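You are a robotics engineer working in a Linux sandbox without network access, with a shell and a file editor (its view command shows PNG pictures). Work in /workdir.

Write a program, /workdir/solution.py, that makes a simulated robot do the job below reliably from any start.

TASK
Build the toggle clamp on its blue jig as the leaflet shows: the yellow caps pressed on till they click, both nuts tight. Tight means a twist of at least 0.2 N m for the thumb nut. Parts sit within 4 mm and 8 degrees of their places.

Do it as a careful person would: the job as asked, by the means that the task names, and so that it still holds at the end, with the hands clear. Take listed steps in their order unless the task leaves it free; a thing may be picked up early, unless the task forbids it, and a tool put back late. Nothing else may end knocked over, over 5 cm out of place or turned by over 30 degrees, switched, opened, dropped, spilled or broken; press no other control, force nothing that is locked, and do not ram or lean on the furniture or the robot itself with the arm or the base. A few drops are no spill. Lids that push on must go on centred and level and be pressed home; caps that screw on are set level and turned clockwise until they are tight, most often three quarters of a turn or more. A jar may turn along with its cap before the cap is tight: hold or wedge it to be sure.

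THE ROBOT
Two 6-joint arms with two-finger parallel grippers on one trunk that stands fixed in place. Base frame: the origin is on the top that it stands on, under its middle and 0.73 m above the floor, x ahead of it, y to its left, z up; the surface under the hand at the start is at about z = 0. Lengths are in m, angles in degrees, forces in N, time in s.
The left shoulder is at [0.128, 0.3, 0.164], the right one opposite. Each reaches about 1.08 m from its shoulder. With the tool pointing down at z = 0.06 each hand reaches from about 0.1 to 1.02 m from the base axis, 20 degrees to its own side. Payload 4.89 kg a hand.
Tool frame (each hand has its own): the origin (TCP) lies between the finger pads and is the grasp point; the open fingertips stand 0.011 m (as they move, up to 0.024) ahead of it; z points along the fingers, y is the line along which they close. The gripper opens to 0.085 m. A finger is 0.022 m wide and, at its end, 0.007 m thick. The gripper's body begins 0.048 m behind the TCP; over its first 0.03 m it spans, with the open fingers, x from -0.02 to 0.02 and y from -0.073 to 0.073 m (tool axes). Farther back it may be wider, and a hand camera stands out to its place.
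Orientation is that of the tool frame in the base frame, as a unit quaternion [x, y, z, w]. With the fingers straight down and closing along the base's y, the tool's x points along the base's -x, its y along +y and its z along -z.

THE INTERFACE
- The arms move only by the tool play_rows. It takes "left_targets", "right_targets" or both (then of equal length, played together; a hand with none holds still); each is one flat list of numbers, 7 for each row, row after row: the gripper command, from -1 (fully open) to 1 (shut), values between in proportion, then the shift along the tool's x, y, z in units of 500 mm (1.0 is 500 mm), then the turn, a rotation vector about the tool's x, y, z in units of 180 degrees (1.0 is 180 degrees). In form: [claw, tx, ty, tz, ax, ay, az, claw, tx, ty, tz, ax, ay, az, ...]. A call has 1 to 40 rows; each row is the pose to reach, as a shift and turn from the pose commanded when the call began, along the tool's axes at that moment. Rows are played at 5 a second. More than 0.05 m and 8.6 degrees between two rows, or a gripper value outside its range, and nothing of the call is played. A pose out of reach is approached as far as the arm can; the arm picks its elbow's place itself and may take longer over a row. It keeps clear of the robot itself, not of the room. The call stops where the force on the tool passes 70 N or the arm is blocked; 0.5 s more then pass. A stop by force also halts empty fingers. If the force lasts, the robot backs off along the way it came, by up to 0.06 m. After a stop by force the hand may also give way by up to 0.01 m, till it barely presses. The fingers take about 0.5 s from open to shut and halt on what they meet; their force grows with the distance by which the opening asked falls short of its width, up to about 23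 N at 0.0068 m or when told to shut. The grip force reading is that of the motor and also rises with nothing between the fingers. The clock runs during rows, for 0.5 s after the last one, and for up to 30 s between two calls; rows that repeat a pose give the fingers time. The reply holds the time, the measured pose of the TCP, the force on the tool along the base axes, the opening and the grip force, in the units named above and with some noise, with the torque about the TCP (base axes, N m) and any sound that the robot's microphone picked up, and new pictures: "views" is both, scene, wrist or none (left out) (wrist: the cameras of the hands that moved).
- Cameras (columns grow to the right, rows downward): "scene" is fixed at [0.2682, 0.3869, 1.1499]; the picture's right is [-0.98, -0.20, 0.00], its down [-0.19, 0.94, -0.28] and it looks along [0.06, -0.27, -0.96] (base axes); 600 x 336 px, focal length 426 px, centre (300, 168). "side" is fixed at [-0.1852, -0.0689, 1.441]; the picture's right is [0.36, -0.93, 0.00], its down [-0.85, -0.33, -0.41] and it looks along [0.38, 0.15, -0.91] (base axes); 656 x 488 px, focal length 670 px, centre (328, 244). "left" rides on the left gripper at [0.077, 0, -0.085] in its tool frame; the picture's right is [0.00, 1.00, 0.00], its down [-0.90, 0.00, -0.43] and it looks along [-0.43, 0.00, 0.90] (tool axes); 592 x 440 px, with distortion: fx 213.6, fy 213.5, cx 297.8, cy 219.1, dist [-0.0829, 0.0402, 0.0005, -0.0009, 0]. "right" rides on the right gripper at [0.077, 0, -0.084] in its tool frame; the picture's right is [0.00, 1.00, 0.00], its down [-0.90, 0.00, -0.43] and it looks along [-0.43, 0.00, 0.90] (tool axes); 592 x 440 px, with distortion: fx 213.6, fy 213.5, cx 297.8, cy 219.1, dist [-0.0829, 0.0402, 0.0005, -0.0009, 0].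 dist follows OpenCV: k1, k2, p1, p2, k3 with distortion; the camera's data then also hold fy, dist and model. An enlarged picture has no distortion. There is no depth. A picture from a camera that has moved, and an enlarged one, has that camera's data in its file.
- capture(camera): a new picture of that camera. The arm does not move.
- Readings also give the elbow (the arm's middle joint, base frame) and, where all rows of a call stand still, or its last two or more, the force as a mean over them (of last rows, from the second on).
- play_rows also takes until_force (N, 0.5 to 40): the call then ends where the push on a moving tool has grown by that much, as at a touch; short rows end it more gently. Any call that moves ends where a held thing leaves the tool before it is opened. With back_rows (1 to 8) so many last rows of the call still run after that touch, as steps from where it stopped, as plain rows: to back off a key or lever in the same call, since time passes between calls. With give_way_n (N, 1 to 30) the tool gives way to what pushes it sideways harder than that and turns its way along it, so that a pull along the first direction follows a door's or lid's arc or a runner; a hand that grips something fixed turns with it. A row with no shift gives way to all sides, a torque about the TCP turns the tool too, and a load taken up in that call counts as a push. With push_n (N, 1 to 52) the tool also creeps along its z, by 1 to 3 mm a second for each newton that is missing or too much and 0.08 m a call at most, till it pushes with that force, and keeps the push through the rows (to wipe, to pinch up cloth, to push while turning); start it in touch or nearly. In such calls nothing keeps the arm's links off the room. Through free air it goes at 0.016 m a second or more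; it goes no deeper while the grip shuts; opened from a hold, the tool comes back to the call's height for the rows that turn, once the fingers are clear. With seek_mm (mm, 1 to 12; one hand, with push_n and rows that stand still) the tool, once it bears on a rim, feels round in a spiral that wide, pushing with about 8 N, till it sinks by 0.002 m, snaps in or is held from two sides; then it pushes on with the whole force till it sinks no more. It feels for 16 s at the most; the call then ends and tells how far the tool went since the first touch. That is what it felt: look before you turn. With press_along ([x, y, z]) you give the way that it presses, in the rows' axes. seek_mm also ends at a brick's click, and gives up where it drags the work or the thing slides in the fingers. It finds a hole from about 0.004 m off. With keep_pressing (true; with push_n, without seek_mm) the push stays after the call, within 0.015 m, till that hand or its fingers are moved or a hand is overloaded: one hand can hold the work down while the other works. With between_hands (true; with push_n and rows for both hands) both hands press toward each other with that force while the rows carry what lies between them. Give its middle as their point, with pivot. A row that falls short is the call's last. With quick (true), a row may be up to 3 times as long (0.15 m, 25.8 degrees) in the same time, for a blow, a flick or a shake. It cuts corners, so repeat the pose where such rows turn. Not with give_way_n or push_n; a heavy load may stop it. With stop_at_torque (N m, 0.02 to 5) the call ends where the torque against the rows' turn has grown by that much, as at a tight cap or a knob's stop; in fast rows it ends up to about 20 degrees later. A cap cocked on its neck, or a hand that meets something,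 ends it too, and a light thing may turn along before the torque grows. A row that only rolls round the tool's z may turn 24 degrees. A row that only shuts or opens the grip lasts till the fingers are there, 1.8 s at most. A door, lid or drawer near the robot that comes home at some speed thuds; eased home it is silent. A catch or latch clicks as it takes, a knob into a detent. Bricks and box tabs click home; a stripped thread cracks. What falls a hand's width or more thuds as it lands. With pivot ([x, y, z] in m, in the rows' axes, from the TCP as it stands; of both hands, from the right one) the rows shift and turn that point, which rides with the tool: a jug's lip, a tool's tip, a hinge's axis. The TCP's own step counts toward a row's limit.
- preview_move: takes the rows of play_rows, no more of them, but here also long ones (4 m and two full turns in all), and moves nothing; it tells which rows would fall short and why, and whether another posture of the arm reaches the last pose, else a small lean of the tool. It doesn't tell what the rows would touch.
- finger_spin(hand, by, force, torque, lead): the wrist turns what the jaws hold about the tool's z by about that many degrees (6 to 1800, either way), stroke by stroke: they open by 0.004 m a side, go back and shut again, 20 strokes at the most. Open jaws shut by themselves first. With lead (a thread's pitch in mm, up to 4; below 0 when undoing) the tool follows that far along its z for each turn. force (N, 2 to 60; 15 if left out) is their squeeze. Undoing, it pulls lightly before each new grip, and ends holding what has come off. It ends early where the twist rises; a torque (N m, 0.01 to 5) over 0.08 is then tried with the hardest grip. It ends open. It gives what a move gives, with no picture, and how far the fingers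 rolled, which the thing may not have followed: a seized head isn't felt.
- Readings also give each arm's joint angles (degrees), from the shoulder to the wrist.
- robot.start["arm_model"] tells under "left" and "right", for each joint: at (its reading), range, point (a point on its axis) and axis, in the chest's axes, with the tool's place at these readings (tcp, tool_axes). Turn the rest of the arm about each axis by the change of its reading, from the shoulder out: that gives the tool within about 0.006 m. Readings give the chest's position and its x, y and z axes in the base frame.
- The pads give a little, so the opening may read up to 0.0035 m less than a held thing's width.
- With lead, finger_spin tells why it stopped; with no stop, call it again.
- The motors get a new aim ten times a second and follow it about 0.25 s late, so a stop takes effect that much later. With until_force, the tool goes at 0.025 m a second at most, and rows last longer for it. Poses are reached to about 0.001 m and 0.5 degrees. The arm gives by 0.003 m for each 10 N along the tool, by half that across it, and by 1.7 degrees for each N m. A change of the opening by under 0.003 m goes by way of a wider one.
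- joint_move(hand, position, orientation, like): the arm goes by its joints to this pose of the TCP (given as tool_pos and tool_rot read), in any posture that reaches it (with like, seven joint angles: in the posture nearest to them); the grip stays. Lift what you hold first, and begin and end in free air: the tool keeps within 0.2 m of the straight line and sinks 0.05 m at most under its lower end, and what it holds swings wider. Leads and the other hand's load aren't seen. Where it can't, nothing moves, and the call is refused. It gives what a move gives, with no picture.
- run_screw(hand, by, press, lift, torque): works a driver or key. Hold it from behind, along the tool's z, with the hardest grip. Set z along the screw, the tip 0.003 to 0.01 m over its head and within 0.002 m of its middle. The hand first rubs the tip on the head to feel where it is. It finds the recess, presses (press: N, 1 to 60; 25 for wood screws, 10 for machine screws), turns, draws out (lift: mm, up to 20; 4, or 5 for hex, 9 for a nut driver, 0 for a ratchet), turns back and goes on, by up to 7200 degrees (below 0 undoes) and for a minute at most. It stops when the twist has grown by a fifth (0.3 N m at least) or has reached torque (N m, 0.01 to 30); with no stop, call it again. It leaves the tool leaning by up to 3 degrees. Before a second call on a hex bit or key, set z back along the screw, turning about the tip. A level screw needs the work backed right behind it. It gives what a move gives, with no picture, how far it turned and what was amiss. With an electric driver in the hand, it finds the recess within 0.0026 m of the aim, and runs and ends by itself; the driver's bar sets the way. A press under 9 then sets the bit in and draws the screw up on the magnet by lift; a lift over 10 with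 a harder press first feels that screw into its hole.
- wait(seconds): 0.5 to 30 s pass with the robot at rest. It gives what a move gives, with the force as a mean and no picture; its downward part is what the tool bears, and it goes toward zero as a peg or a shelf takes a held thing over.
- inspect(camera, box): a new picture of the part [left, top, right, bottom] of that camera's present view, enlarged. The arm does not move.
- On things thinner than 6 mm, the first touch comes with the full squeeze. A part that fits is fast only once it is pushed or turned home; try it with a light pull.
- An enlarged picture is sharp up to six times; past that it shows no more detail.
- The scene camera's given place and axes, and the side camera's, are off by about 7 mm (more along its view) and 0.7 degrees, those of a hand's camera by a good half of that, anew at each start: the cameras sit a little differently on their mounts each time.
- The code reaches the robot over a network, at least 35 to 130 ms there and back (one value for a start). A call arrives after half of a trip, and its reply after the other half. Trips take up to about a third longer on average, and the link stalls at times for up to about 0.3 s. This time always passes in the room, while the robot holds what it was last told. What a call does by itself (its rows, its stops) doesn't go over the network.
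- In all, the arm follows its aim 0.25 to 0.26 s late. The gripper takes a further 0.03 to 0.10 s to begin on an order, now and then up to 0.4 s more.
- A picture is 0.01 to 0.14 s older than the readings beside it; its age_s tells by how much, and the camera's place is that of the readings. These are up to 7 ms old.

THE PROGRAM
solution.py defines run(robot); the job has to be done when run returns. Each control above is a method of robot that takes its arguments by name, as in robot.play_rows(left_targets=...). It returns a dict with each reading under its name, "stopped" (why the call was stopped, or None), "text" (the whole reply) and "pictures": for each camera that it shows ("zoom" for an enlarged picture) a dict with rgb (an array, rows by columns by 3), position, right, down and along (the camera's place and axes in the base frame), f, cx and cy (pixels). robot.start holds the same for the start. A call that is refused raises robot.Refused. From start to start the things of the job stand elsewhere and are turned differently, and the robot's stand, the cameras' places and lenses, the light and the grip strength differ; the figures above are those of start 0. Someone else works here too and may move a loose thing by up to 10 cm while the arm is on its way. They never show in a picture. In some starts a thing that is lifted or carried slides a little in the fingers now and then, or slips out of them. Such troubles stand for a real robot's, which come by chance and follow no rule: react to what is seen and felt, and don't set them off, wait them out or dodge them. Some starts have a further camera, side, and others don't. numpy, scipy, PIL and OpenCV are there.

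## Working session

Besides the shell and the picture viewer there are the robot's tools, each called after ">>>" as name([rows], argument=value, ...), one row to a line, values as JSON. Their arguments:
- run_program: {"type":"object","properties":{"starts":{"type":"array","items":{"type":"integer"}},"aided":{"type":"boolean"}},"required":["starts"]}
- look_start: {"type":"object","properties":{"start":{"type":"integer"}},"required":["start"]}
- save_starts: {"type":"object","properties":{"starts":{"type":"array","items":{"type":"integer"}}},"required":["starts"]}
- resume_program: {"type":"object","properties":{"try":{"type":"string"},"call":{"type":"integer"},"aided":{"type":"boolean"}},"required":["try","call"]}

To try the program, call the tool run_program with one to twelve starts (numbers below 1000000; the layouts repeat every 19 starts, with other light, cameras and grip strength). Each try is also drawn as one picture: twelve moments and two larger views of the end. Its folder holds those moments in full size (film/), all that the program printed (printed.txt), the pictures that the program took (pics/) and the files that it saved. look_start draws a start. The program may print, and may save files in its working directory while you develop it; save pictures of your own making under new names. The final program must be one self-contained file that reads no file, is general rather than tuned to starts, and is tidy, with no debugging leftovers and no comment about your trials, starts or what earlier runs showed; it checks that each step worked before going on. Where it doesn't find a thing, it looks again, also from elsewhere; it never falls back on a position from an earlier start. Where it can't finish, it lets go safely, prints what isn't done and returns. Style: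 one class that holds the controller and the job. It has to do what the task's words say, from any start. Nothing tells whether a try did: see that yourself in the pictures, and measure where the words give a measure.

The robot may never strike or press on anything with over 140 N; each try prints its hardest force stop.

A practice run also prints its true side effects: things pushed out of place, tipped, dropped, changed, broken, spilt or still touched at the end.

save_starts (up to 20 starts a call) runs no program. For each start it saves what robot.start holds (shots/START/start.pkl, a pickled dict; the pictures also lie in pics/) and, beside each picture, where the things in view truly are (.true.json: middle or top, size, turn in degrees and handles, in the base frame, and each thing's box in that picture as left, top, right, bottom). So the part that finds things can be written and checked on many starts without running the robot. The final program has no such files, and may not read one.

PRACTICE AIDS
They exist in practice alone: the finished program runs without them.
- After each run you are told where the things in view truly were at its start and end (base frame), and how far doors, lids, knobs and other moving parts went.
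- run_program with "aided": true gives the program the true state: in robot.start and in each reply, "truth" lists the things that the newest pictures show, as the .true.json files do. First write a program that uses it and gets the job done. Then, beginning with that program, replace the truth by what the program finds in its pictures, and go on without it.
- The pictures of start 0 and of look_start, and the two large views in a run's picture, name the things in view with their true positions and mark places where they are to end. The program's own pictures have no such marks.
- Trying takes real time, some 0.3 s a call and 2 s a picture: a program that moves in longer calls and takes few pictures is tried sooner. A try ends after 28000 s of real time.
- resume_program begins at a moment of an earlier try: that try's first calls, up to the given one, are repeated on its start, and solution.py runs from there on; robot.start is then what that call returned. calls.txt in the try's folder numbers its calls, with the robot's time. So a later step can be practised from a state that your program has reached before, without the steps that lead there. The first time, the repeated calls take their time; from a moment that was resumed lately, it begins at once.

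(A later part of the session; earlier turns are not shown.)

```bash
cd /workdir; ls; ls dev runs; cat dev/p1_geom.py dev/p2_parts.py
```

```text
dev
pics
runs
shots
solution.py
start0
tmp
tools_montage.py
dev:
base.py
lib.py
m_jig.py
m_jig2.py
m_parts.py
measure.py
mont.py
msh.py
p1_geom.py
p2_parts.py
p3_vision.py
p4_reach.py
util.py

runs:
002_start0
003_start0
004_start1
005_start4
006_start1
007_start1
"""Builds the toggle clamp on its jig. Lengths are in mm, angles in degrees, poses are 4x4 matrices."""
import functools
from types import SimpleNamespace as Record

import cv2
import numpy as np
from scipy.spatial.distance import cdist
from scipy.spatial.transform import Rotation

X, Y, Z = np.eye(3)


# ---------------------------------------------------------------- poses

def shift(x=0.0, y=0.0, z=0.0):
    pose = np.eye(4)
    pose[:3, 3] = x, y, z
    return pose


def turn(vector, about=(0, 0, 0)):
    """The turn by a rotation vector round a point."""
    pose = np.eye(4)
    pose[:3, :3] = Rotation.from_rotvec(np.array(vector, float), degrees=True).as_matrix()
    pose[:3, 3] = about - pose[:3, :3] @ about
    return pose


def inverse(pose):
    back = np.eye(4)
    back[:3, :3] = pose[:3, :3].T
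    back[:3, 3] = -pose[:3, :3].T @ pose[:3, 3]
    return back


def apply(pose, points):
    return np.asarray(points) @ pose[:3, :3].T + pose[:3, 3]


def rotation_vector(pose):
    return Rotation.from_matrix(pose[:3, :3]).as_rotvec(degrees=True)


def unit(vectors):
    return vectors / np.maximum(np.linalg.norm(vectors, axis=-1, keepdims=True), 1e-9)


def length(vector):
    return float(np.linalg.norm(vector))


def angle_between(a, b):
    return float(np.degrees(np.arctan2(length(np.cross(a, b)), np.dot(a, b))))


def heading(vector):
    return float(np.degrees(np.arctan2(vector[1], vector[0])))


def wrap(angle):
    return (angle + 180) % 360 - 180


def placed_at(pose, point):
    """The pose's orientation at another point."""
    moved = pose.copy()
    moved[:3, 3] = point
    return moved


# ---------------------------------------------------------------- shapes

def circle(centre, radius):
    angles = np.linspace(0, 2 * np.pi, 40, endpoint=False)
    return np.asarray(centre, float) + radius * np.c_[np.cos(angles), np.sin(angles)]


def rounded(corners, radii):
    """A polygon with filleted corners."""
    corners = np.asarray(corners, float)
    points = []
    for before, corner, after, radius in zip(np.roll(corners, 1, 0), corners, np.roll(corners, -1, 0),
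                                             np.broadcast_to(radii, len(corners))):
        if radius == 0:
            points.append(corner)
            continue
        a, b = unit(before - corner), unit(after - corner)
        half = np.arccos(a @ b) / 2
        centre = corner + unit(a + b) * radius / np.sin(half)
        first, last = (heading(corner + side * radius / np.tan(half) - centre) for side in (a, b))
        angles = np.radians(first + wrap(last - first) * np.linspace(0, 1, 10))
        points.extend(centre + radius * np.c_[np.cos(angles), np.sin(angles)])
    return np.array(points)


def rectangle(x0, x1, y0, y1, radii=0):
    return rounded([(x0, y0), (x1, y0), (x1, y1), (x0, y1)], radii)


def bar(joints, width, round_ends=True):
    """The outline of a flat bar along a line of joints, rounded outside each bend."""
    joints, half = np.array(joints, float), width / 2
    ways = unit(np.diff(joints, axis=0))
    if round_ends:
        joints[[0, -1]] += half * np.array([-ways[0], ways[-1]])
    into, out = np.vstack([ways[:1], ways]), np.vstack([ways, ways[-1:]])
    mitres = half * (into + out)[:, ::-1] * [1, -1] / (1 + (into * out).sum(1))[:, None]
    bends = np.sign(into[:, 0] * out[:, 1] - into[:, 1] * out[:, 0])
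    right, left = half * (bends > 0), half * (bends < 0)
    right[[0, -1]] = left[[0, -1]] = 0.999 * half * round_ends
    return rounded(np.vstack([joints + mitres, (joints - mitres)[::-1]]), np.r_[right, left[::-1]])


def resample(outline, spacing):
    """Evenly spaced points on a closed outline, and its direction at each."""
    closed = np.vstack([outline, outline[:1]])
    along = np.r_[0, np.cumsum(np.linalg.norm(np.diff(closed, axis=0), axis=1))]
    count = max(14, int(along[-1] / spacing))
    at = (np.arange(count) + 0.5) * along[-1] / count

    def points(distances):
        return np.stack([np.interp(distances % along[-1], along, column) for column in closed.T], 1)
    return points(at), unit(points(at + 0.4) - points(at - 0.4))


def prism(outline, z0, z1, holes=(), rims=(0.4, 1.0), sides=0.7, frame=np.eye(4), spacing=2.0):
    """An extruded outline. rims and sides tell how well its lower and upper rim and its side edges show."""
    low, high = np.r_[outline.min(0), z0], np.r_[outline.max(0), z1]
    mask = np.zeros(np.ceil((high - low)[1::-1] * 4).astype(int) + 1, np.uint8)
    rings = [outline] + [circle(centre, radius) for centre, radius in holes]
    for ring, value in zip(rings, [1] + [0] * len(holes)):
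        cv2.fillPoly(mask, [np.round((ring - low[:2]) * 64).astype(np.int32)], value, shift=4)
    mask = cv2.erode(mask, np.ones((3, 3), np.uint8), borderValue=0)
    edges = [np.zeros((0, 7))]
    for ring in rings:
        points, ways = resample(ring, spacing if ring is outline else spacing / 2)
        for z, weight in zip((z0, z1), rims):
            if weight:
                level = np.ones((len(points), 1))
                edges.append(np.c_[apply(frame, np.c_[points, z * level]),
                                   np.c_[ways, 0 * level] @ frame[:3, :3].T, weight * level])
    return Record(outline=outline, low=low, high=high, mask=mask > 0, frame=frame, back=inverse(frame),
                  edges=np.vstack(edges), sides=sides)


def pin(centre, radius, z0, z1, chamfer, sides=0.7):
    """A round pin with a chamfered tip."""
    return [prism(circle(centre, radius), z0, z1 - chamfer, rims=(0, 0.5), sides=sides),
            prism(circle(centre, radius - chamfer), z1 - chamfer, z1, rims=(0, 0.5), sides=0)]


def hidden(solids, pose, points, eye):
    """Which of the points a body at this pose hides from the eye."""
    result = np.zeros(len(points), bool)
    back = inverse(pose)
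    for solid in solids:
        if solid.high[2] - solid.low[2] < 1:
            continue
        start = apply(solid.back @ back, points)
        way = apply(solid.back @ back, eye) - start
        way[np.abs(way) < 1e-6] = 1e-6
        a, b = (solid.low + 0.2 - start) / way, (solid.high - 0.2 - start) / way
        enter, leave = np.maximum(np.minimum(a, b).max(1), 0), np.minimum(np.maximum(a, b).min(1), 1)
        meet = np.flatnonzero((enter < leave) & ~result)
        steps = enter[meet, None] + (leave - enter)[meet, None] * np.linspace(0, 1, 14)
        cells = ((start[meet, None, :2] + steps[..., None] * way[meet, None, :2] - solid.low[:2]) * 4 + 0.5).astype(int)
        result[meet] = solid.mask[cells[..., 1], cells[..., 0]].any(1)
    return result


def all_edges(solids, eye):
    """Rows of point, direction and weight: the rims, and the side edges that stand out from this eye."""
    edges = []
    for solid in solids:
        edges.append(solid.edges)
        if solid.sides:
            ways = np.roll(solid.outline, -1, 0) - solid.outline
            sight = apply(solid.back, eye)[:2] - solid.outline
            facing = ways[:, 0] * sight[:, 1] > ways[:, 1] * sight[:, 0]
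            height = solid.high[2] - solid.low[2]
            count = max(1, int(height / 3))
            levels = solid.low[2] + (np.arange(count) + 0.5) * height / count
            points = [(*corner, z) for corner in solid.outline[facing != np.roll(facing, 1)] for z in levels]
            if points:
                edges.append(np.c_[apply(solid.frame, points),
                                   np.tile([*solid.frame[:3, 2], solid.sides], (len(points), 1))])
    return np.vstack(edges)


# ---------------------------------------------------------------- the kit
# Parts are drawn as they lie in the finished clamp: the origin is the left stud, z = 0 is a part's underside.

LEFT_STUD, RIGHT_STUD, ARM_PIN, LINK_PIN = np.array([(0.0, 0.0), (75.0, 0.0), (22.0, 30.0), (62.0, 42.0)])
ARM_END, HANDLE_END = np.array([(-79.2, 68.9), (147.5, 118.9)])
BORE = 4.25
BOARD_TOP, JIG_TOP = 10.5, 25.5


def painted(colour, solid):
    solid.colour = colour
    return solid


def body_points(solid, spacing):
    """Points all over a solid's surface, and points well inside it."""
    low, high = solid.low, solid.high
    depth = cv2.distanceTransform(np.pad(solid.mask, 1).astype(np.uint8), cv2.DIST_L2, 3)[1:-1, 1:-1] / 4
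    rows, columns = np.mgrid[spacing * 2:len(depth):spacing * 4, spacing * 2:depth.shape[1]:spacing * 4]
    grid, depth = np.c_[columns.ravel(), rows.ravel()] / 4 + low[:2], depth[rows, columns].ravel()
    rim = resample(solid.outline, spacing)[0]
    layers = [(rim, z) for z in np.linspace(low[2], high[2], 2 + int((high[2] - low[2]) / spacing))]
    layers += [(grid[depth > 0], low[2]), (grid[depth > 0], high[2])]
    inner = grid[depth > min(2.5, depth.max() / 2)]
    return (apply(solid.frame, np.vstack([np.c_[flat, np.full(len(flat), z)] for flat, z in layers])),
            apply(solid.frame, np.c_[inner, np.full(len(inner), 0.3 * low[2] + 0.7 * high[2])]))


def shape(name, solids, period=360, rests=(), grips=(), spacing=2):
    """A rigid thing. It looks the same when turned by period (0: round); rests are the tilts it may lie at."""
    surfaces, probes = [], {}
    for solid in solids:
        surface, inner = body_points(solid, spacing)
        surfaces.append(surface)
        if hasattr(solid, "colour"):
            probes[solid.colour] = np.vstack([probes.get(solid.colour, np.zeros((0, 3))), inner])
    points = np.vstack(surfaces)
    centre = (points.min(0) + points.max(0)) / 2
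    return Record(name=name, solids=solids, period=period, points=points, probes=probes, centre=centre,
                  radius=np.linalg.norm(points - centre, axis=1).max(), grips=grips,
                  rests=[np.eye(4)] + [turn(rest) for rest in rests])


def grip(point, along, width, depth, fits=True):
    """Jaws shut on a width round a point; the fingertips reach depth past it. fits: usable for fitting the part."""
    frame = shift(*point) @ turn(along * Z) @ turn(180 * X)
    return Record(frame=frame, width=width, depth=depth, fits=fits)


def flat(point):
    return np.r_[point, 0.0]


def jig_shape():
    outlines = [rectangle(-16, 91, -42, 13), bar([ARM_END, LEFT_STUD, ARM_PIN], 18), bar([RIGHT_STUD, LINK_PIN], 18),
                bar([ARM_PIN, LINK_PIN, HANDLE_END], 18), rectangle(-25, 45, 109, 121)]
    marks = [prism(outline, 0.3, 0.3, rims=(0, 1), sides=0, spacing=3) for outline in outlines]
    for mark in marks:
        for other in outlines:
            if other is not mark.outline:
                mark.edges = mark.edges[[cv2.pointPolygonTest(other.astype(np.float32), tuple(edge[:2]), True) < -1
                                         for edge in mark.edges]]
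    plate = prism(rectangle(-104.4, 164.3, -59.5, 134.3, 9.8), BOARD_TOP - JIG_TOP, 0, rims=(0, 0.4), sides=0, spacing=8)
    posts = [(-19.45, -25, 3, 9), (94.45, -25, 3, 9), (-8, -45.35, 3, 9), (83, -45.35, 3, 9), (40, 16.3, 3, 4.7),
             (86, 16.3, 3, 4.7), (-72.2, 46.4, 3, 12), (-55.9, 65.1, 3, 12), (50.15, 38.35, 3, 11), (73.8, 45.6, 3, 11),
             (22, 30, 5.7, 4.2), (62, 42, 5.7, 5), (-64, 55.8, 7, 5), (138.5, 110.6, 7, 14.8)]
    return shape("jig", [painted("blue", plate)] + marks + [prism(circle((x, y), radius), 0, top, rims=(0, 0), sides=0)
                                                            for x, y, radius, top in posts], spacing=3)


def foot_shape():
    plate = prism(rectangle(-15.9, 90.9, -36.3, 12.9, (0, 0, 8, 8)), 0, 4.9)
    plate.edges = plate.edges[plate.edges[:, 1] > -36]
    flange = prism(rectangle(-15.9, 90.9, 0, 28, (0, 0, 1.5, 1.5)), 35.9, 41.9, rims=(1, 1), frame=turn(90 * X),
                   holes=[((3, 17), 3.4), ((72, 17), 3.4)])
    studs = pin(LEFT_STUD, 3.95, 5, 45, 1.1) + pin(RIGHT_STUD, 3.95, 5, 45, 1.1)
    return shape("foot", [painted("steel", plate), flange] + studs, rests=[90 * X, -161 * X],
                 grips=[grip((x, -38.9, 18), 0, 6, 9) for x in (37.5, 25, 50)])


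def arm_shape():
    way = unit(ARM_END)
    bolt = shift(*(ARM_END - 1.2 * way), 6.3) @ turn((heading(way) + 90) * Z) @ turn(90 * Y)
    solids = [painted("black", prism(bar([ARM_END, LEFT_STUD, ARM_PIN], 18), 0, 12, holes=[(LEFT_STUD, BORE)])),
              *pin(ARM_PIN, 3.9, 12, 30.7, 1.35), prism(circle((0, 0), 2.9), -15.8, 23.6, rims=(0.3, 0), sides=0.3, frame=bolt),
              prism(circle((0, 0), 5), 23.6, 36.2, rims=(0.3, 0.3), sides=0.3, frame=bolt)]
    return shape("arm", solids, rests=[154 * flat(way)],
                 grips=[grip((*(along * way), 6), heading(way), 18, 4.3) for along in (38, 50, 62)])


def link_shape():
    way, middle = unit(LINK_PIN - RIGHT_STUD), (LINK_PIN + RIGHT_STUD) / 2
    solids = [painted("yellow", prism(bar([RIGHT_STUD, LINK_PIN], 18), 0, 12, holes=[(RIGHT_STUD, BORE)])),
              *pin(LINK_PIN, 3.9, 12, 30.7, 1.35)]
    return shape("link", solids, rests=[90 * flat(way), -90 * flat(way), 160 * np.cross(Z, flat(way))],
                 grips=[grip((*(middle - back * way), 6), heading(way), 18, 4.3) for back in (2, 7)]
                 + [grip((*middle, 6), heading(way) + 90, 62, 4.3, fits=False)])


def handle_shape():
    way = unit(HANDLE_END - LINK_PIN)
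    neck = shift(*LINK_PIN) @ turn(heading(way) * Z)
    plate = prism(bar([ARM_PIN, LINK_PIN, LINK_PIN + 38 * way], 18), 2, 12, holes=[(ARM_PIN, BORE), (LINK_PIN, BORE)])
    plate.edges = plate.edges[(plate.edges[:, :2] - LINK_PIN) @ way < 27]
    sleeve = prism(rectangle(28.2, 114.9, -10.8, 10.8, 3.5), 2.5, 11.3, rims=(0.4, 0.6), sides=0, frame=neck)
    return shape("handle", [painted("steel", plate), painted("red", sleeve)], rests=[180 * X, 90 * flat(way)],
                 grips=[grip((*(LINK_PIN + along * way), 7), heading(way), 21.7, 4.8) for along in (34, 44)])


def strap_shape():
    holes = [(LEFT_STUD, 4.35), (RIGHT_STUD, 4.35)]
    solids = [painted("steel", prism(bar([LEFT_STUD, RIGHT_STUD], 19), 10.5, 16.5, holes=holes, rims=(0.6, 1)))]
    solids += [prism(circle(hole[0], 8.4), 0, 10.5, holes=[hole], rims=(0.5, 0)) for hole in holes]
    return shape("strap", solids, period=180, rests=[180 * X, 90 * X],
                 grips=[grip((x, 0, 13.5), 0, 19, 6) for x in (42, 33)])


def cap_shape():
    solids = [painted("yellow", prism(circle((0, 0), 8), 0, 11, holes=[((0, 0), 4.1)], rims=(0.6, 0), spacing=1.2)),
              prism(circle((0, 0), 8), 9, 11, rims=(0, 1), sides=0, spacing=1.2),
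              prism(circle((0, 0), 6), 11, 12.5, rims=(0, 0.4), sides=0, spacing=1.2)]
    return shape("cap", solids, period=0, rests=[90 * X, 180 * X, 45 * X], grips=[grip((0, 0, 6), 0, 16, 4.3)])


def nut_shape():
    solids = [painted("yellow", prism(circle((0, 0), 12.85), 3.7, 14, holes=[((0, 0), BORE)], spacing=1.5)),
              prism(circle((0, 0), 8), 0, 3.7, holes=[((0, 0), 4.8)], rims=(0.7, 0), spacing=1.5)]
    return shape("nut", solids, period=0, rests=[25 * X, 50 * X, 90 * X, 180 * X], grips=[grip((0, 0, 9), 0, 26, 5.5)])


def tip_reach(opening):
    """How far the fingertips stand ahead of the TCP."""
    return np.sqrt(57 ** 2 - (opening / 2 - 5.5) ** 2) - 33.2


@functools.lru_cache(maxsize=None)
def gripper_shape(opening):
    """The fingers, their links and the palm in the tool frame, for an opening in whole mm."""
    tip, inner = tip_reach(opening), opening / 2
    upright = np.array([[0, 0, 1, 0], [1, 0, 0, 0], [0, 1, 0, 0], [0, 0, 0, 1.0]])
    pieces = [(rectangle(inner, inner + 7, tip - 38, tip), 11), (rectangle(inner + 6, inner + 13.5, tip - 38, tip - 6), 8),
              (np.array([(inner - 0.5, tip - 38), (inner + 15, tip - 37), (inner + 31, tip - 44),
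                         (max(inner + 31, 62), -75), (1, -75), (1, -55)]), 20), (rectangle(0, 37, -85, -48), 20)]
    return shape("gripper", [prism(outline * [side, 1], -half, half, rims=(0, 0), sides=0, frame=upright)
                             for outline, half in pieces for side in (1, -1)], spacing=3)
```

```bash
cd /workdir; cat dev/p3_vision.py dev/p4_reach.py
```

```text
# ---------------------------------------------------------------- seeing
# A view holds an undistorted picture, its camera's pose, and the gripper that stands in front of it.

def project(view, points):
    local = apply(inverse(view.camera), points)
    depth = np.maximum(local[..., 2:], 1.0)
    return local[..., :2] / depth * view.f + view.centre, depth[..., 0]


def on_level(view, pixels, z):
    """Where the rays through these pixels meet the height z."""
    rays = np.c_[(np.asarray(pixels, float) - view.centre) / view.f, np.ones(len(pixels))] @ view.camera[:3, :3].T
    eye = view.camera[:3, 3]
    return eye + rays * (z - eye[2]) / np.minimum(rays[:, 2:], -0.3)


def smoothed(view, step):
    if step not in view.cache:
        view.cache[step] = cv2.GaussianBlur(view.rgb.astype(np.float32), (0, 0), 0.65 * step)
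    return view.cache[step]


def sample(image, pixels):
    pixels = pixels.astype(np.float32)
    return cv2.remap(image, pixels[..., 0], pixels[..., 1], cv2.INTER_LINEAR, borderMode=cv2.BORDER_REPLICATE)


def open_pixels(view):
    """1 where the picture shows the room, 0 at its rim and on the gripper."""
    if "open" not in view.cache:
        height, width = view.rgb.shape[:2]
        mask = np.zeros((height, width), np.uint8)
        mask[2:-2, 2:-2] = 1
        for solid in view.gripper.solids:
            corners = [(*corner, z) for corner in solid.outline for z in (solid.low[2], solid.high[2])]
            pixels = project(view, apply(view.tool @ solid.frame, corners))[0]
            cv2.fillConvexPoly(mask, cv2.convexHull(np.clip(pixels, -9000, 9000).astype(np.int32)), 0)
        view.cache["open"] = cv2.erode(mask, np.ones((7, 7), np.uint8)).astype(np.float32)
    return view.cache["open"]


def in_sight(view, points, bodies):
    """Which points lie in the picture with neither the gripper nor one of the bodies before them."""
    pixels = project(view, points)[0]
    seen = (pixels > 3).all(1) & (pixels < np.array(view.rgb.shape[1::-1]) - 4).all(1)
    for part, pose in [(view.gripper, view.tool), *bodies]:
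        if seen.any():
            seen[seen] = ~hidden(part.solids, pose, points[seen], view.camera[:3, 3])
    return seen


def visible_edges(view, part, pose, others=()):
    """The part's edges that this view shows, and their share of those that an open view would show."""
    eye = view.camera[:3, 3]
    edges = all_edges(part.solids, apply(inverse(pose), eye))
    edges = edges[~hidden(part.solids, pose, apply(pose, edges[:, :3]), eye)]
    seen = in_sight(view, apply(pose, edges[:, :3]), others)
    return edges[seen], edges[seen, 6].sum() / edges[:, 6].sum()


def nearest_edges(view, pose, edges, reach):
    """Searches across each model edge, reach mm to either side, for an edge in the picture."""
    points = apply(pose, edges[:, :3])
    pixels, depth = project(view, points)
    ways = unit(project(view, points + 0.1 * edges[:, 3:6] @ pose[:3, :3].T)[0] - pixels)
    normals = ways[:, ::-1] * [1, -1]
    scale = view.f / np.median(depth)
    span = min(max(1.3, reach * scale), 40)
    step = max(1, int(span / 7))
    count = int(np.ceil(span / step)) + 2
    across = np.arange(-count, count + 1) * step
    line = pixels[:, None] + normals[:, None] * across[:, None]
    profile = sum(sample(smoothed(view, step), line + ways[:, None] * aside * step) for aside in (-1.5, 0, 1.5)) / 3
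    slope = np.linalg.norm(profile[:, 2:] - profile[:, :-2], axis=2) / 2
    before, peak, after = slope[:, :-2], slope[:, 1:-1], slope[:, 2:]
    offsets = across[2:-2] + step * np.clip(0.5 * (before - after) / np.minimum(before - 2 * peak + after, -1e-6), -1, 1)
    contrast = np.where((peak >= before) & (peak > after), peak, 0)
    best = np.arange(len(edges)), (contrast / (contrast + 10) * np.exp(-0.8 * (offsets / span) ** 2)).argmax(1)
    slant = np.c_[normals, -(normals * (pixels - view.centre)).sum(1) / view.f] * (view.f / scale / depth)[:, None]
    return Record(points=points, offset=offsets[best] / scale, contrast=contrast[best], weight=edges[:, 6],
                  across=slant @ view.camera[:3, :3].T, reach=span / scale, pixel=1 / scale)


def motion_rows(found, pivot):
    """How a shift and a turn about the pivot move the model across its edges in the picture."""
    return np.c_[found.across, np.radians(np.cross(found.points - pivot, found.across))]


def solve_robustly(rows, founds, stiffness, pull):
    """The step that best closes the gaps between model and picture, with outliers set aside."""
    offsets = np.concatenate([found.offset for found in founds])
    trust = np.concatenate([found.weight * found.contrast / (found.contrast + 8) / max(0.3, found.pixel) ** 2
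                            for found in founds])
    spread = np.concatenate([np.full(len(found.offset), 0.5 * found.reach) for found in founds])
    step = np.zeros(rows.shape[1])
    for _ in range(4):
        weighted = rows.T * trust / (1 + ((offsets - rows @ step) / spread) ** 2) ** 2
        step = np.linalg.solve(weighted @ rows + stiffness, weighted @ offsets + pull)
    return step


def refine(part, pose, views, reaches, slack=(20, 20, 20, 30, 30, 30), others=()):
    """Moves the model onto the edges in the views. slack: how far it may be off, along and about its own axes."""
    axes = np.kron(np.eye(2), pose[:3, :3])
    prior = axes @ np.diag(1 / np.array(slack, float) ** 2) @ axes.T
    first, edges = pose, None
    for index, reach in enumerate(reaches):
        if index % 3 == 0:
            edges = [visible_edges(view, part, pose, others)[0] for view in views]
        founds = [nearest_edges(view, pose, seen, reach) for view, seen in zip(views, edges) if len(seen) > 8]
        if not founds:
            break
        pivot = apply(pose, part.centre)
        strayed = np.r_[apply(first, part.centre) - pivot, rotation_vector(first @ inverse(pose))]
        damping = np.diag([0.3, 0.3, 0.3, 0.05, 0.05, 0.05]) * min(reach, 2)
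        step = solve_robustly(np.vstack([motion_rows(found, pivot) for found in founds]), founds,
                              prior + damping, prior @ strayed)
        pose = shift(*step[:3]) @ turn(step[3:], pivot) @ pose
    return pose


def edge_support(part, pose, view, others=()):
    """The share of the model's visible edges that the picture bears out, 0 to 1."""
    edges, share = visible_edges(view, part, pose, others)
    if len(edges) <= 8:
        return 0.0
    found = nearest_edges(view, pose, edges, 0.6)
    near = np.exp(-0.5 * (found.offset / max(0.3, 0.6 * found.pixel)) ** 2)
    clear = found.contrast ** 2 / (found.contrast ** 2 + 3.5 ** 2)
    return float(np.average(near * clear, weights=found.weight)) * min(1.0, share / 0.3)


def colour_support(part, pose, view, others=()):
    """How well the picture has the part's colours where the part should be, 0 to 1."""
    def ramp(value, low, high):
        return np.clip((value - low) / (high - low), 0, 1)
    support, image = 1.0, smoothed(view, 1)
    for colour, probes in part.probes.items():
        points = apply(pose, probes[::1 + len(probes) // 150])
        points = points[in_sight(view, points, others)]
        if len(points) < 3:
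            support *= 0.8
            continue
        red, green, blue = sample(image, project(view, points)[0][None])[0].T
        top = np.maximum(np.maximum(red, green), blue) + 10
        shade = top / (np.percentile(image[::8, ::8].max(2), 70) + 10)
        yellow, scarlet = ramp((np.minimum(red, green) - blue) / top, 0.12, 0.26), ramp((red - green) / top, 0.3, 0.45)
        azure = ramp((blue - red) / top, 0.15, 0.28)
        match = {"yellow": yellow * (1 - scarlet), "red": scarlet, "blue": azure,
                 "black": (1 - yellow) * (1 - scarlet) * ramp(shade, 0.85, 0.6),
                 "steel": (1 - ramp((np.minimum(red, green) - blue) / top, 0.25, 0.4)) * (1 - scarlet)
                 * (1 - ramp((blue - red) / top, 0.25, 0.4)) * ramp(shade, 0.2, 0.35)}[colour]
        support *= min(1.0, float(match.mean()) / 0.65)
    return support


def likeness(part, pose, view, others=()):
    return edge_support(part, pose, view, others) * colour_support(part, pose, view, others)


def edge_maps(view, window, cell, z):
    """Maps of a level window of the room, one for each of 8 edge directions: how clearly such an edge shows."""
    key = (*window, cell, z)
    if key not in view.cache:
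        x0, y0, columns, rows = window
        ys, xs = (np.mgrid[:2 * rows, :2 * columns] - 0.5) * cell / 2
        pixels, depth = project(view, np.dstack([xs + x0, ys + y0, np.full(xs.shape, z)]))
        image = sample(smoothed(view, max(1, int(cell / 2 * view.f / np.median(depth)))), pixels)
        dx, dy = (cv2.Sobel(image, cv2.CV_32F, *order) / 8 for order in ((1, 0), (0, 1)))
        xx, yy, xy = (dx * dx).sum(2), (dy * dy).sum(2), (dx * dy).sum(2)
        power, shown = xx + yy + 1e-6, sample(open_pixels(view), pixels) > 0.5
        clear = np.sqrt(power) / (np.sqrt(power) + 6)
        maps = []
        for angle in np.arange(8) * np.pi / 8:
            c, s = np.float32([np.cos(angle), np.sin(angle)])
            response = np.where(shown, clear * ((xx * s * s + yy * c * c - 2 * xy * s * c) / power) ** 4, 0.15)
            maps.append((255 * cv2.dilate(response, np.ones((2, 2), np.uint8))[1::2, 1::2]).astype(np.uint16))
        view.cache[key] = maps
    return view.cache[key]


def match_outline(view, part, rest, level, cell, count, towards=Z):
    """The best few poses of a part that lies at this tilt on this level, found by sliding its outline about."""
    height, width = view.rgb.shape[:2]
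    corners = on_level(view, [(0, 0), (width, 0), (0, height), (width, height)], level)[:, :2]
    low = corners.min(0) // cell * cell
    columns, rows = ((corners.max(0) - low) // cell).astype(int)
    lying = rest @ shift(*-part.centre)
    lying = shift(z=level - apply(lying, part.points)[:, 2].min()) @ lying
    period = part.period if abs(rest[2, 2]) > 0.99 else 360
    margin = int(part.radius / cell) + 2
    best, best_yaw, padded = np.zeros((rows, columns), np.float32), np.zeros((rows, columns)), {}
    sight = None
    for yaw in np.arange(0, max(period, 1), min(15, np.degrees(1.8 * cell / part.radius))):
        pose = turn(yaw * Z) @ lying
        if sight is None or angle_between(sight, pose[:3, :3].T @ towards) > 10:
            sight = pose[:3, :3].T @ towards
            edges = all_edges(part.solids, part.centre + 1000 * sight)
            edges = edges[~hidden(part.solids, np.eye(4), edges[:, :3], part.centre + 1000 * sight)]
            edges = edges[np.abs(edges[:, 3:6] @ pose[2, :3]) < 0.8]
            share = np.cumsum(edges[:, 6] ** 2)
            edges = edges[np.searchsorted(share, (np.arange(90) + 0.5) * share[-1] / 90)]
        points, ways = apply(pose, edges[:, :3]), edges[:, 3:6] @ pose[:3, :3].T
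        ways = ways - towards * ways[:, 2:] / towards[2]
        levels = np.round(points[:, 2] / 4) * 4
        points = points + towards * ((levels - points[:, 2]) / towards[2])[:, None]
        total = np.zeros((rows, columns), np.uint16)
        for (column, row), z, way in zip(np.round(points[:, :2] / cell).astype(int) + margin, levels, ways):
            key = z, round(heading(way) / 22.5) % 8
            if key not in padded:
                padded[key] = np.pad(edge_maps(view, (*low, columns, rows), cell, z)[key[1]], margin, constant_values=38)
            total += padded[key][row:row + rows, column:column + columns]
        best_yaw[total > best] = yaw
        np.maximum(best, total, out=best)
    peaks = np.argwhere(best == cv2.dilate(best, np.ones((7, 7), np.uint8)))
    poses = []
    for row, column in peaks[np.argsort(-best[tuple(peaks.T)])][:12 * count]:
        pose = shift(*(low + cell * np.array([column, row]))) @ turn(best_yaw[row, column] * Z) @ lying
        if colour_support(part, pose, view) > 0.4:
            poses.append(pose)
        if len(poses) == count:
            break
    return poses


def calibrate_camera(jig, pose, views, slack):
    """Fits the jig's pose and the error of the camera's mount together. Returns both."""
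    mount, first = inverse(views[0].nominal) @ views[0].camera, pose
    prior = np.diag(1 / np.r_[slack, 6, 6, 6, 1, 1, 1] ** 2)
    for reach in (6, 5, 4, 3, 2, 1.5, 1, 0.7, 0.5, 0.5):
        pivot, founds, rows = apply(pose, jig.centre), [], []
        for view in views:
            edges = visible_edges(view, jig, pose)[0]
            if len(edges) > 8:
                founds.append(nearest_edges(view, pose, edges, reach))
                camera_rows = motion_rows(founds[-1], view.camera[:3, 3]) @ np.kron(np.eye(2), view.camera[:3, :3])
                rows.append(np.c_[motion_rows(founds[-1], pivot), -camera_rows])
        if not founds:
            break
        strayed = np.r_[apply(first, jig.centre) - pivot, rotation_vector(first @ inverse(pose)),
                        -mount[:3, 3], -rotation_vector(mount)]
        step = solve_robustly(np.vstack(rows), founds, prior, prior @ strayed)
        pose = shift(*step[:3]) @ turn(step[3:6], pivot) @ pose
        mount = mount @ shift(*step[6:9]) @ turn(step[9:])
        for view in views:
            view.camera = view.nominal @ mount
            view.cache.pop("open", None)
    return pose, mount


# ---------------------------------------------------------------- reaching

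def arm_figures(model, chest):
    """The lengths of an arm, from the robot's own description of it."""
    points, axes = 1000 * (np.array(model["point"]) + chest), np.array(model["axis"])
    tcp = 1000 * (np.array(model["tcp"]) + chest)

    def apart(a, b):
        return length(np.cross(points[b] - points[a], axes[1]))
    offset = (points[5] - points[0]) @ axes[1]
    return Record(base=points[0], side=np.sign(offset), offset=abs(offset), upper=apart(1, 3), fore=apart(3, 4),
                  wrist=abs((points[6] - points[5]) @ axes[5]), hand=abs((tcp - points[5]) @ axes[6]))


def posture(arm, tool):
    """The arm's elbow-up posture for a tool pose, or None where there is none."""
    wrist = tool[:3, 3] - arm.hand * tool[:3, 2]
    radius = length((wrist - arm.base)[:2])
    if radius < arm.offset + 25:
        return None
    bearing = heading(wrist - arm.base) - arm.side * np.degrees(np.arcsin(arm.offset / radius))
    ahead = np.array([np.cos(np.radians(bearing)), np.sin(np.radians(bearing)), 0])
    aside = np.array([-ahead[1], ahead[0], 0])
    link = np.cross(tool[:3, 2], aside)
    if length(link) < 0.35:
        return None
    link = unit(link)
    out, up = (wrist - arm.wrist * link - arm.base) @ np.array([ahead, Z]).T
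    bend = np.arccos(np.clip((out ** 2 + up ** 2 - arm.upper ** 2 - arm.fore ** 2) / (2 * arm.upper * arm.fore), -1, 1))
    if not 12 < np.degrees(bend) < 160:
        return None
    lean = np.arctan2(out, up) - np.arctan2(arm.fore * np.sin(bend), arm.upper + arm.fore * np.cos(bend))
    roll = np.degrees(np.arctan2(np.cross(-link, tool[:3, 0]) @ tool[:3, 2], -link @ tool[:3, 0]))
    return Record(bearing=bearing, roll=roll, wrist=wrist, link=link, inward=arm.side * aside,
                  elbow=arm.base + arm.upper * (np.sin(lean) * ahead + np.cos(lean) * Z),
                  knuckle=arm.base + out * ahead + up * Z)


def spheres(*capsules):
    """Rows of centre and radius that fill the capsules."""
    return np.vstack([np.c_[np.linspace(a, b, count), np.full(count, radius)] for a, b, radius, count in capsules])


def arm_spheres(arm, tool, joints):
    """The arm as three sets of spheres: base to elbow, the forearm, and the wrist with the hand."""
    base, inward, elbow, knuckle = arm.base, joints.inward, joints.elbow, joints.knuckle
    inner = spheres((base - 140 * Z, base - 110 * Z, 74, 2), (base - 70 * Z, base + 15 * Z, 62, 4),
                    (base, base + 150 * inward, 62, 6), (base + 138 * inward, elbow + 138 * inward, 56, 13),
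                    (elbow + 150 * inward, elbow, 62, 5))
    middle = spheres((elbow + 7 * inward, knuckle + 7 * inward, 48, 12), (knuckle, knuckle + 145 * inward, 46, 5))
    fixtures = apply(tool, [(0, 0, -85), (0, -50, -55), (0, 50, -55), (55, 0, -100), (82, 0, -90), (-48, 0, -85)])
    outer = spheres((knuckle + arm.offset * inward, joints.wrist + 20 * joints.link, 44, 4),
                    (joints.wrist - 15 * tool[:3, 2], fixtures[0], 42, 7), (fixtures[1], fixtures[2], 24, 4),
                    (fixtures[3], fixtures[4], 22, 2), (fixtures[5], fixtures[5], 26, 1), (tool[:3, 3], tool[:3, 3], 24, 1))
    return inner, middle, outer


def gap(first, second):
    return float((cdist(first[:, :3], second[:, :3]) - first[:, 3:] - second[:, 3]).min())


def straight(start, end, step, turn_step=7.0, pivot=(0, 0, 0)):
    """Poses along a straight line, the start left out. The turn is about the pivot, given in the tool frame."""
    way, spin = apply(end, pivot) - apply(start, pivot), rotation_vector(end @ inverse(start))
    count = max(1, int(np.ceil(max(length(way) / step, length(spin) / turn_step))))
    return [shift(*(way * part)) @ turn(spin * part, apply(start, pivot)) @ start for part in np.arange(1, count + 1) / count]


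def sweep(arm, start, end):
    """Poses along an arc round the arm's base, with the hand turning the way that its last joint allows."""
    first, last = posture(arm, start), posture(arm, end)
    if first is None or last is None:
        return straight(start, end, 40)
    yaw = wrap(last.bearing - first.bearing) - (last.roll - first.roll)
    rest = rotation_vector(inverse(start) @ turn(-yaw * Z) @ end)
    a, b = start[:3, 3] - arm.base, end[:3, 3] - arm.base
    swing = wrap(heading(b) - heading(a))
    b = apply(turn(-swing * Z), b)
    distance = length(b - a) + np.radians(abs(swing)) * max(length(a[:2]), length(b[:2]))
    count = max(1, int(np.ceil(max(distance / 44, (abs(yaw) + length(rest)) / 8))))
    return [placed_at(turn(yaw * part * Z) @ start @ turn(rest * part), arm.base + apply(turn(swing * part * Z), a + (b - a) * part))
            for part in np.arange(1, count + 1) / count]


def hand_down(point, yaw=0.0, pitch=0.0):
    """The tool pointing down at a point; at yaw 0 its camera looks ahead, and pitch turns the camera downward."""
    return shift(*point) @ turn(yaw * Z) @ turn((180 + pitch) * Y)
```

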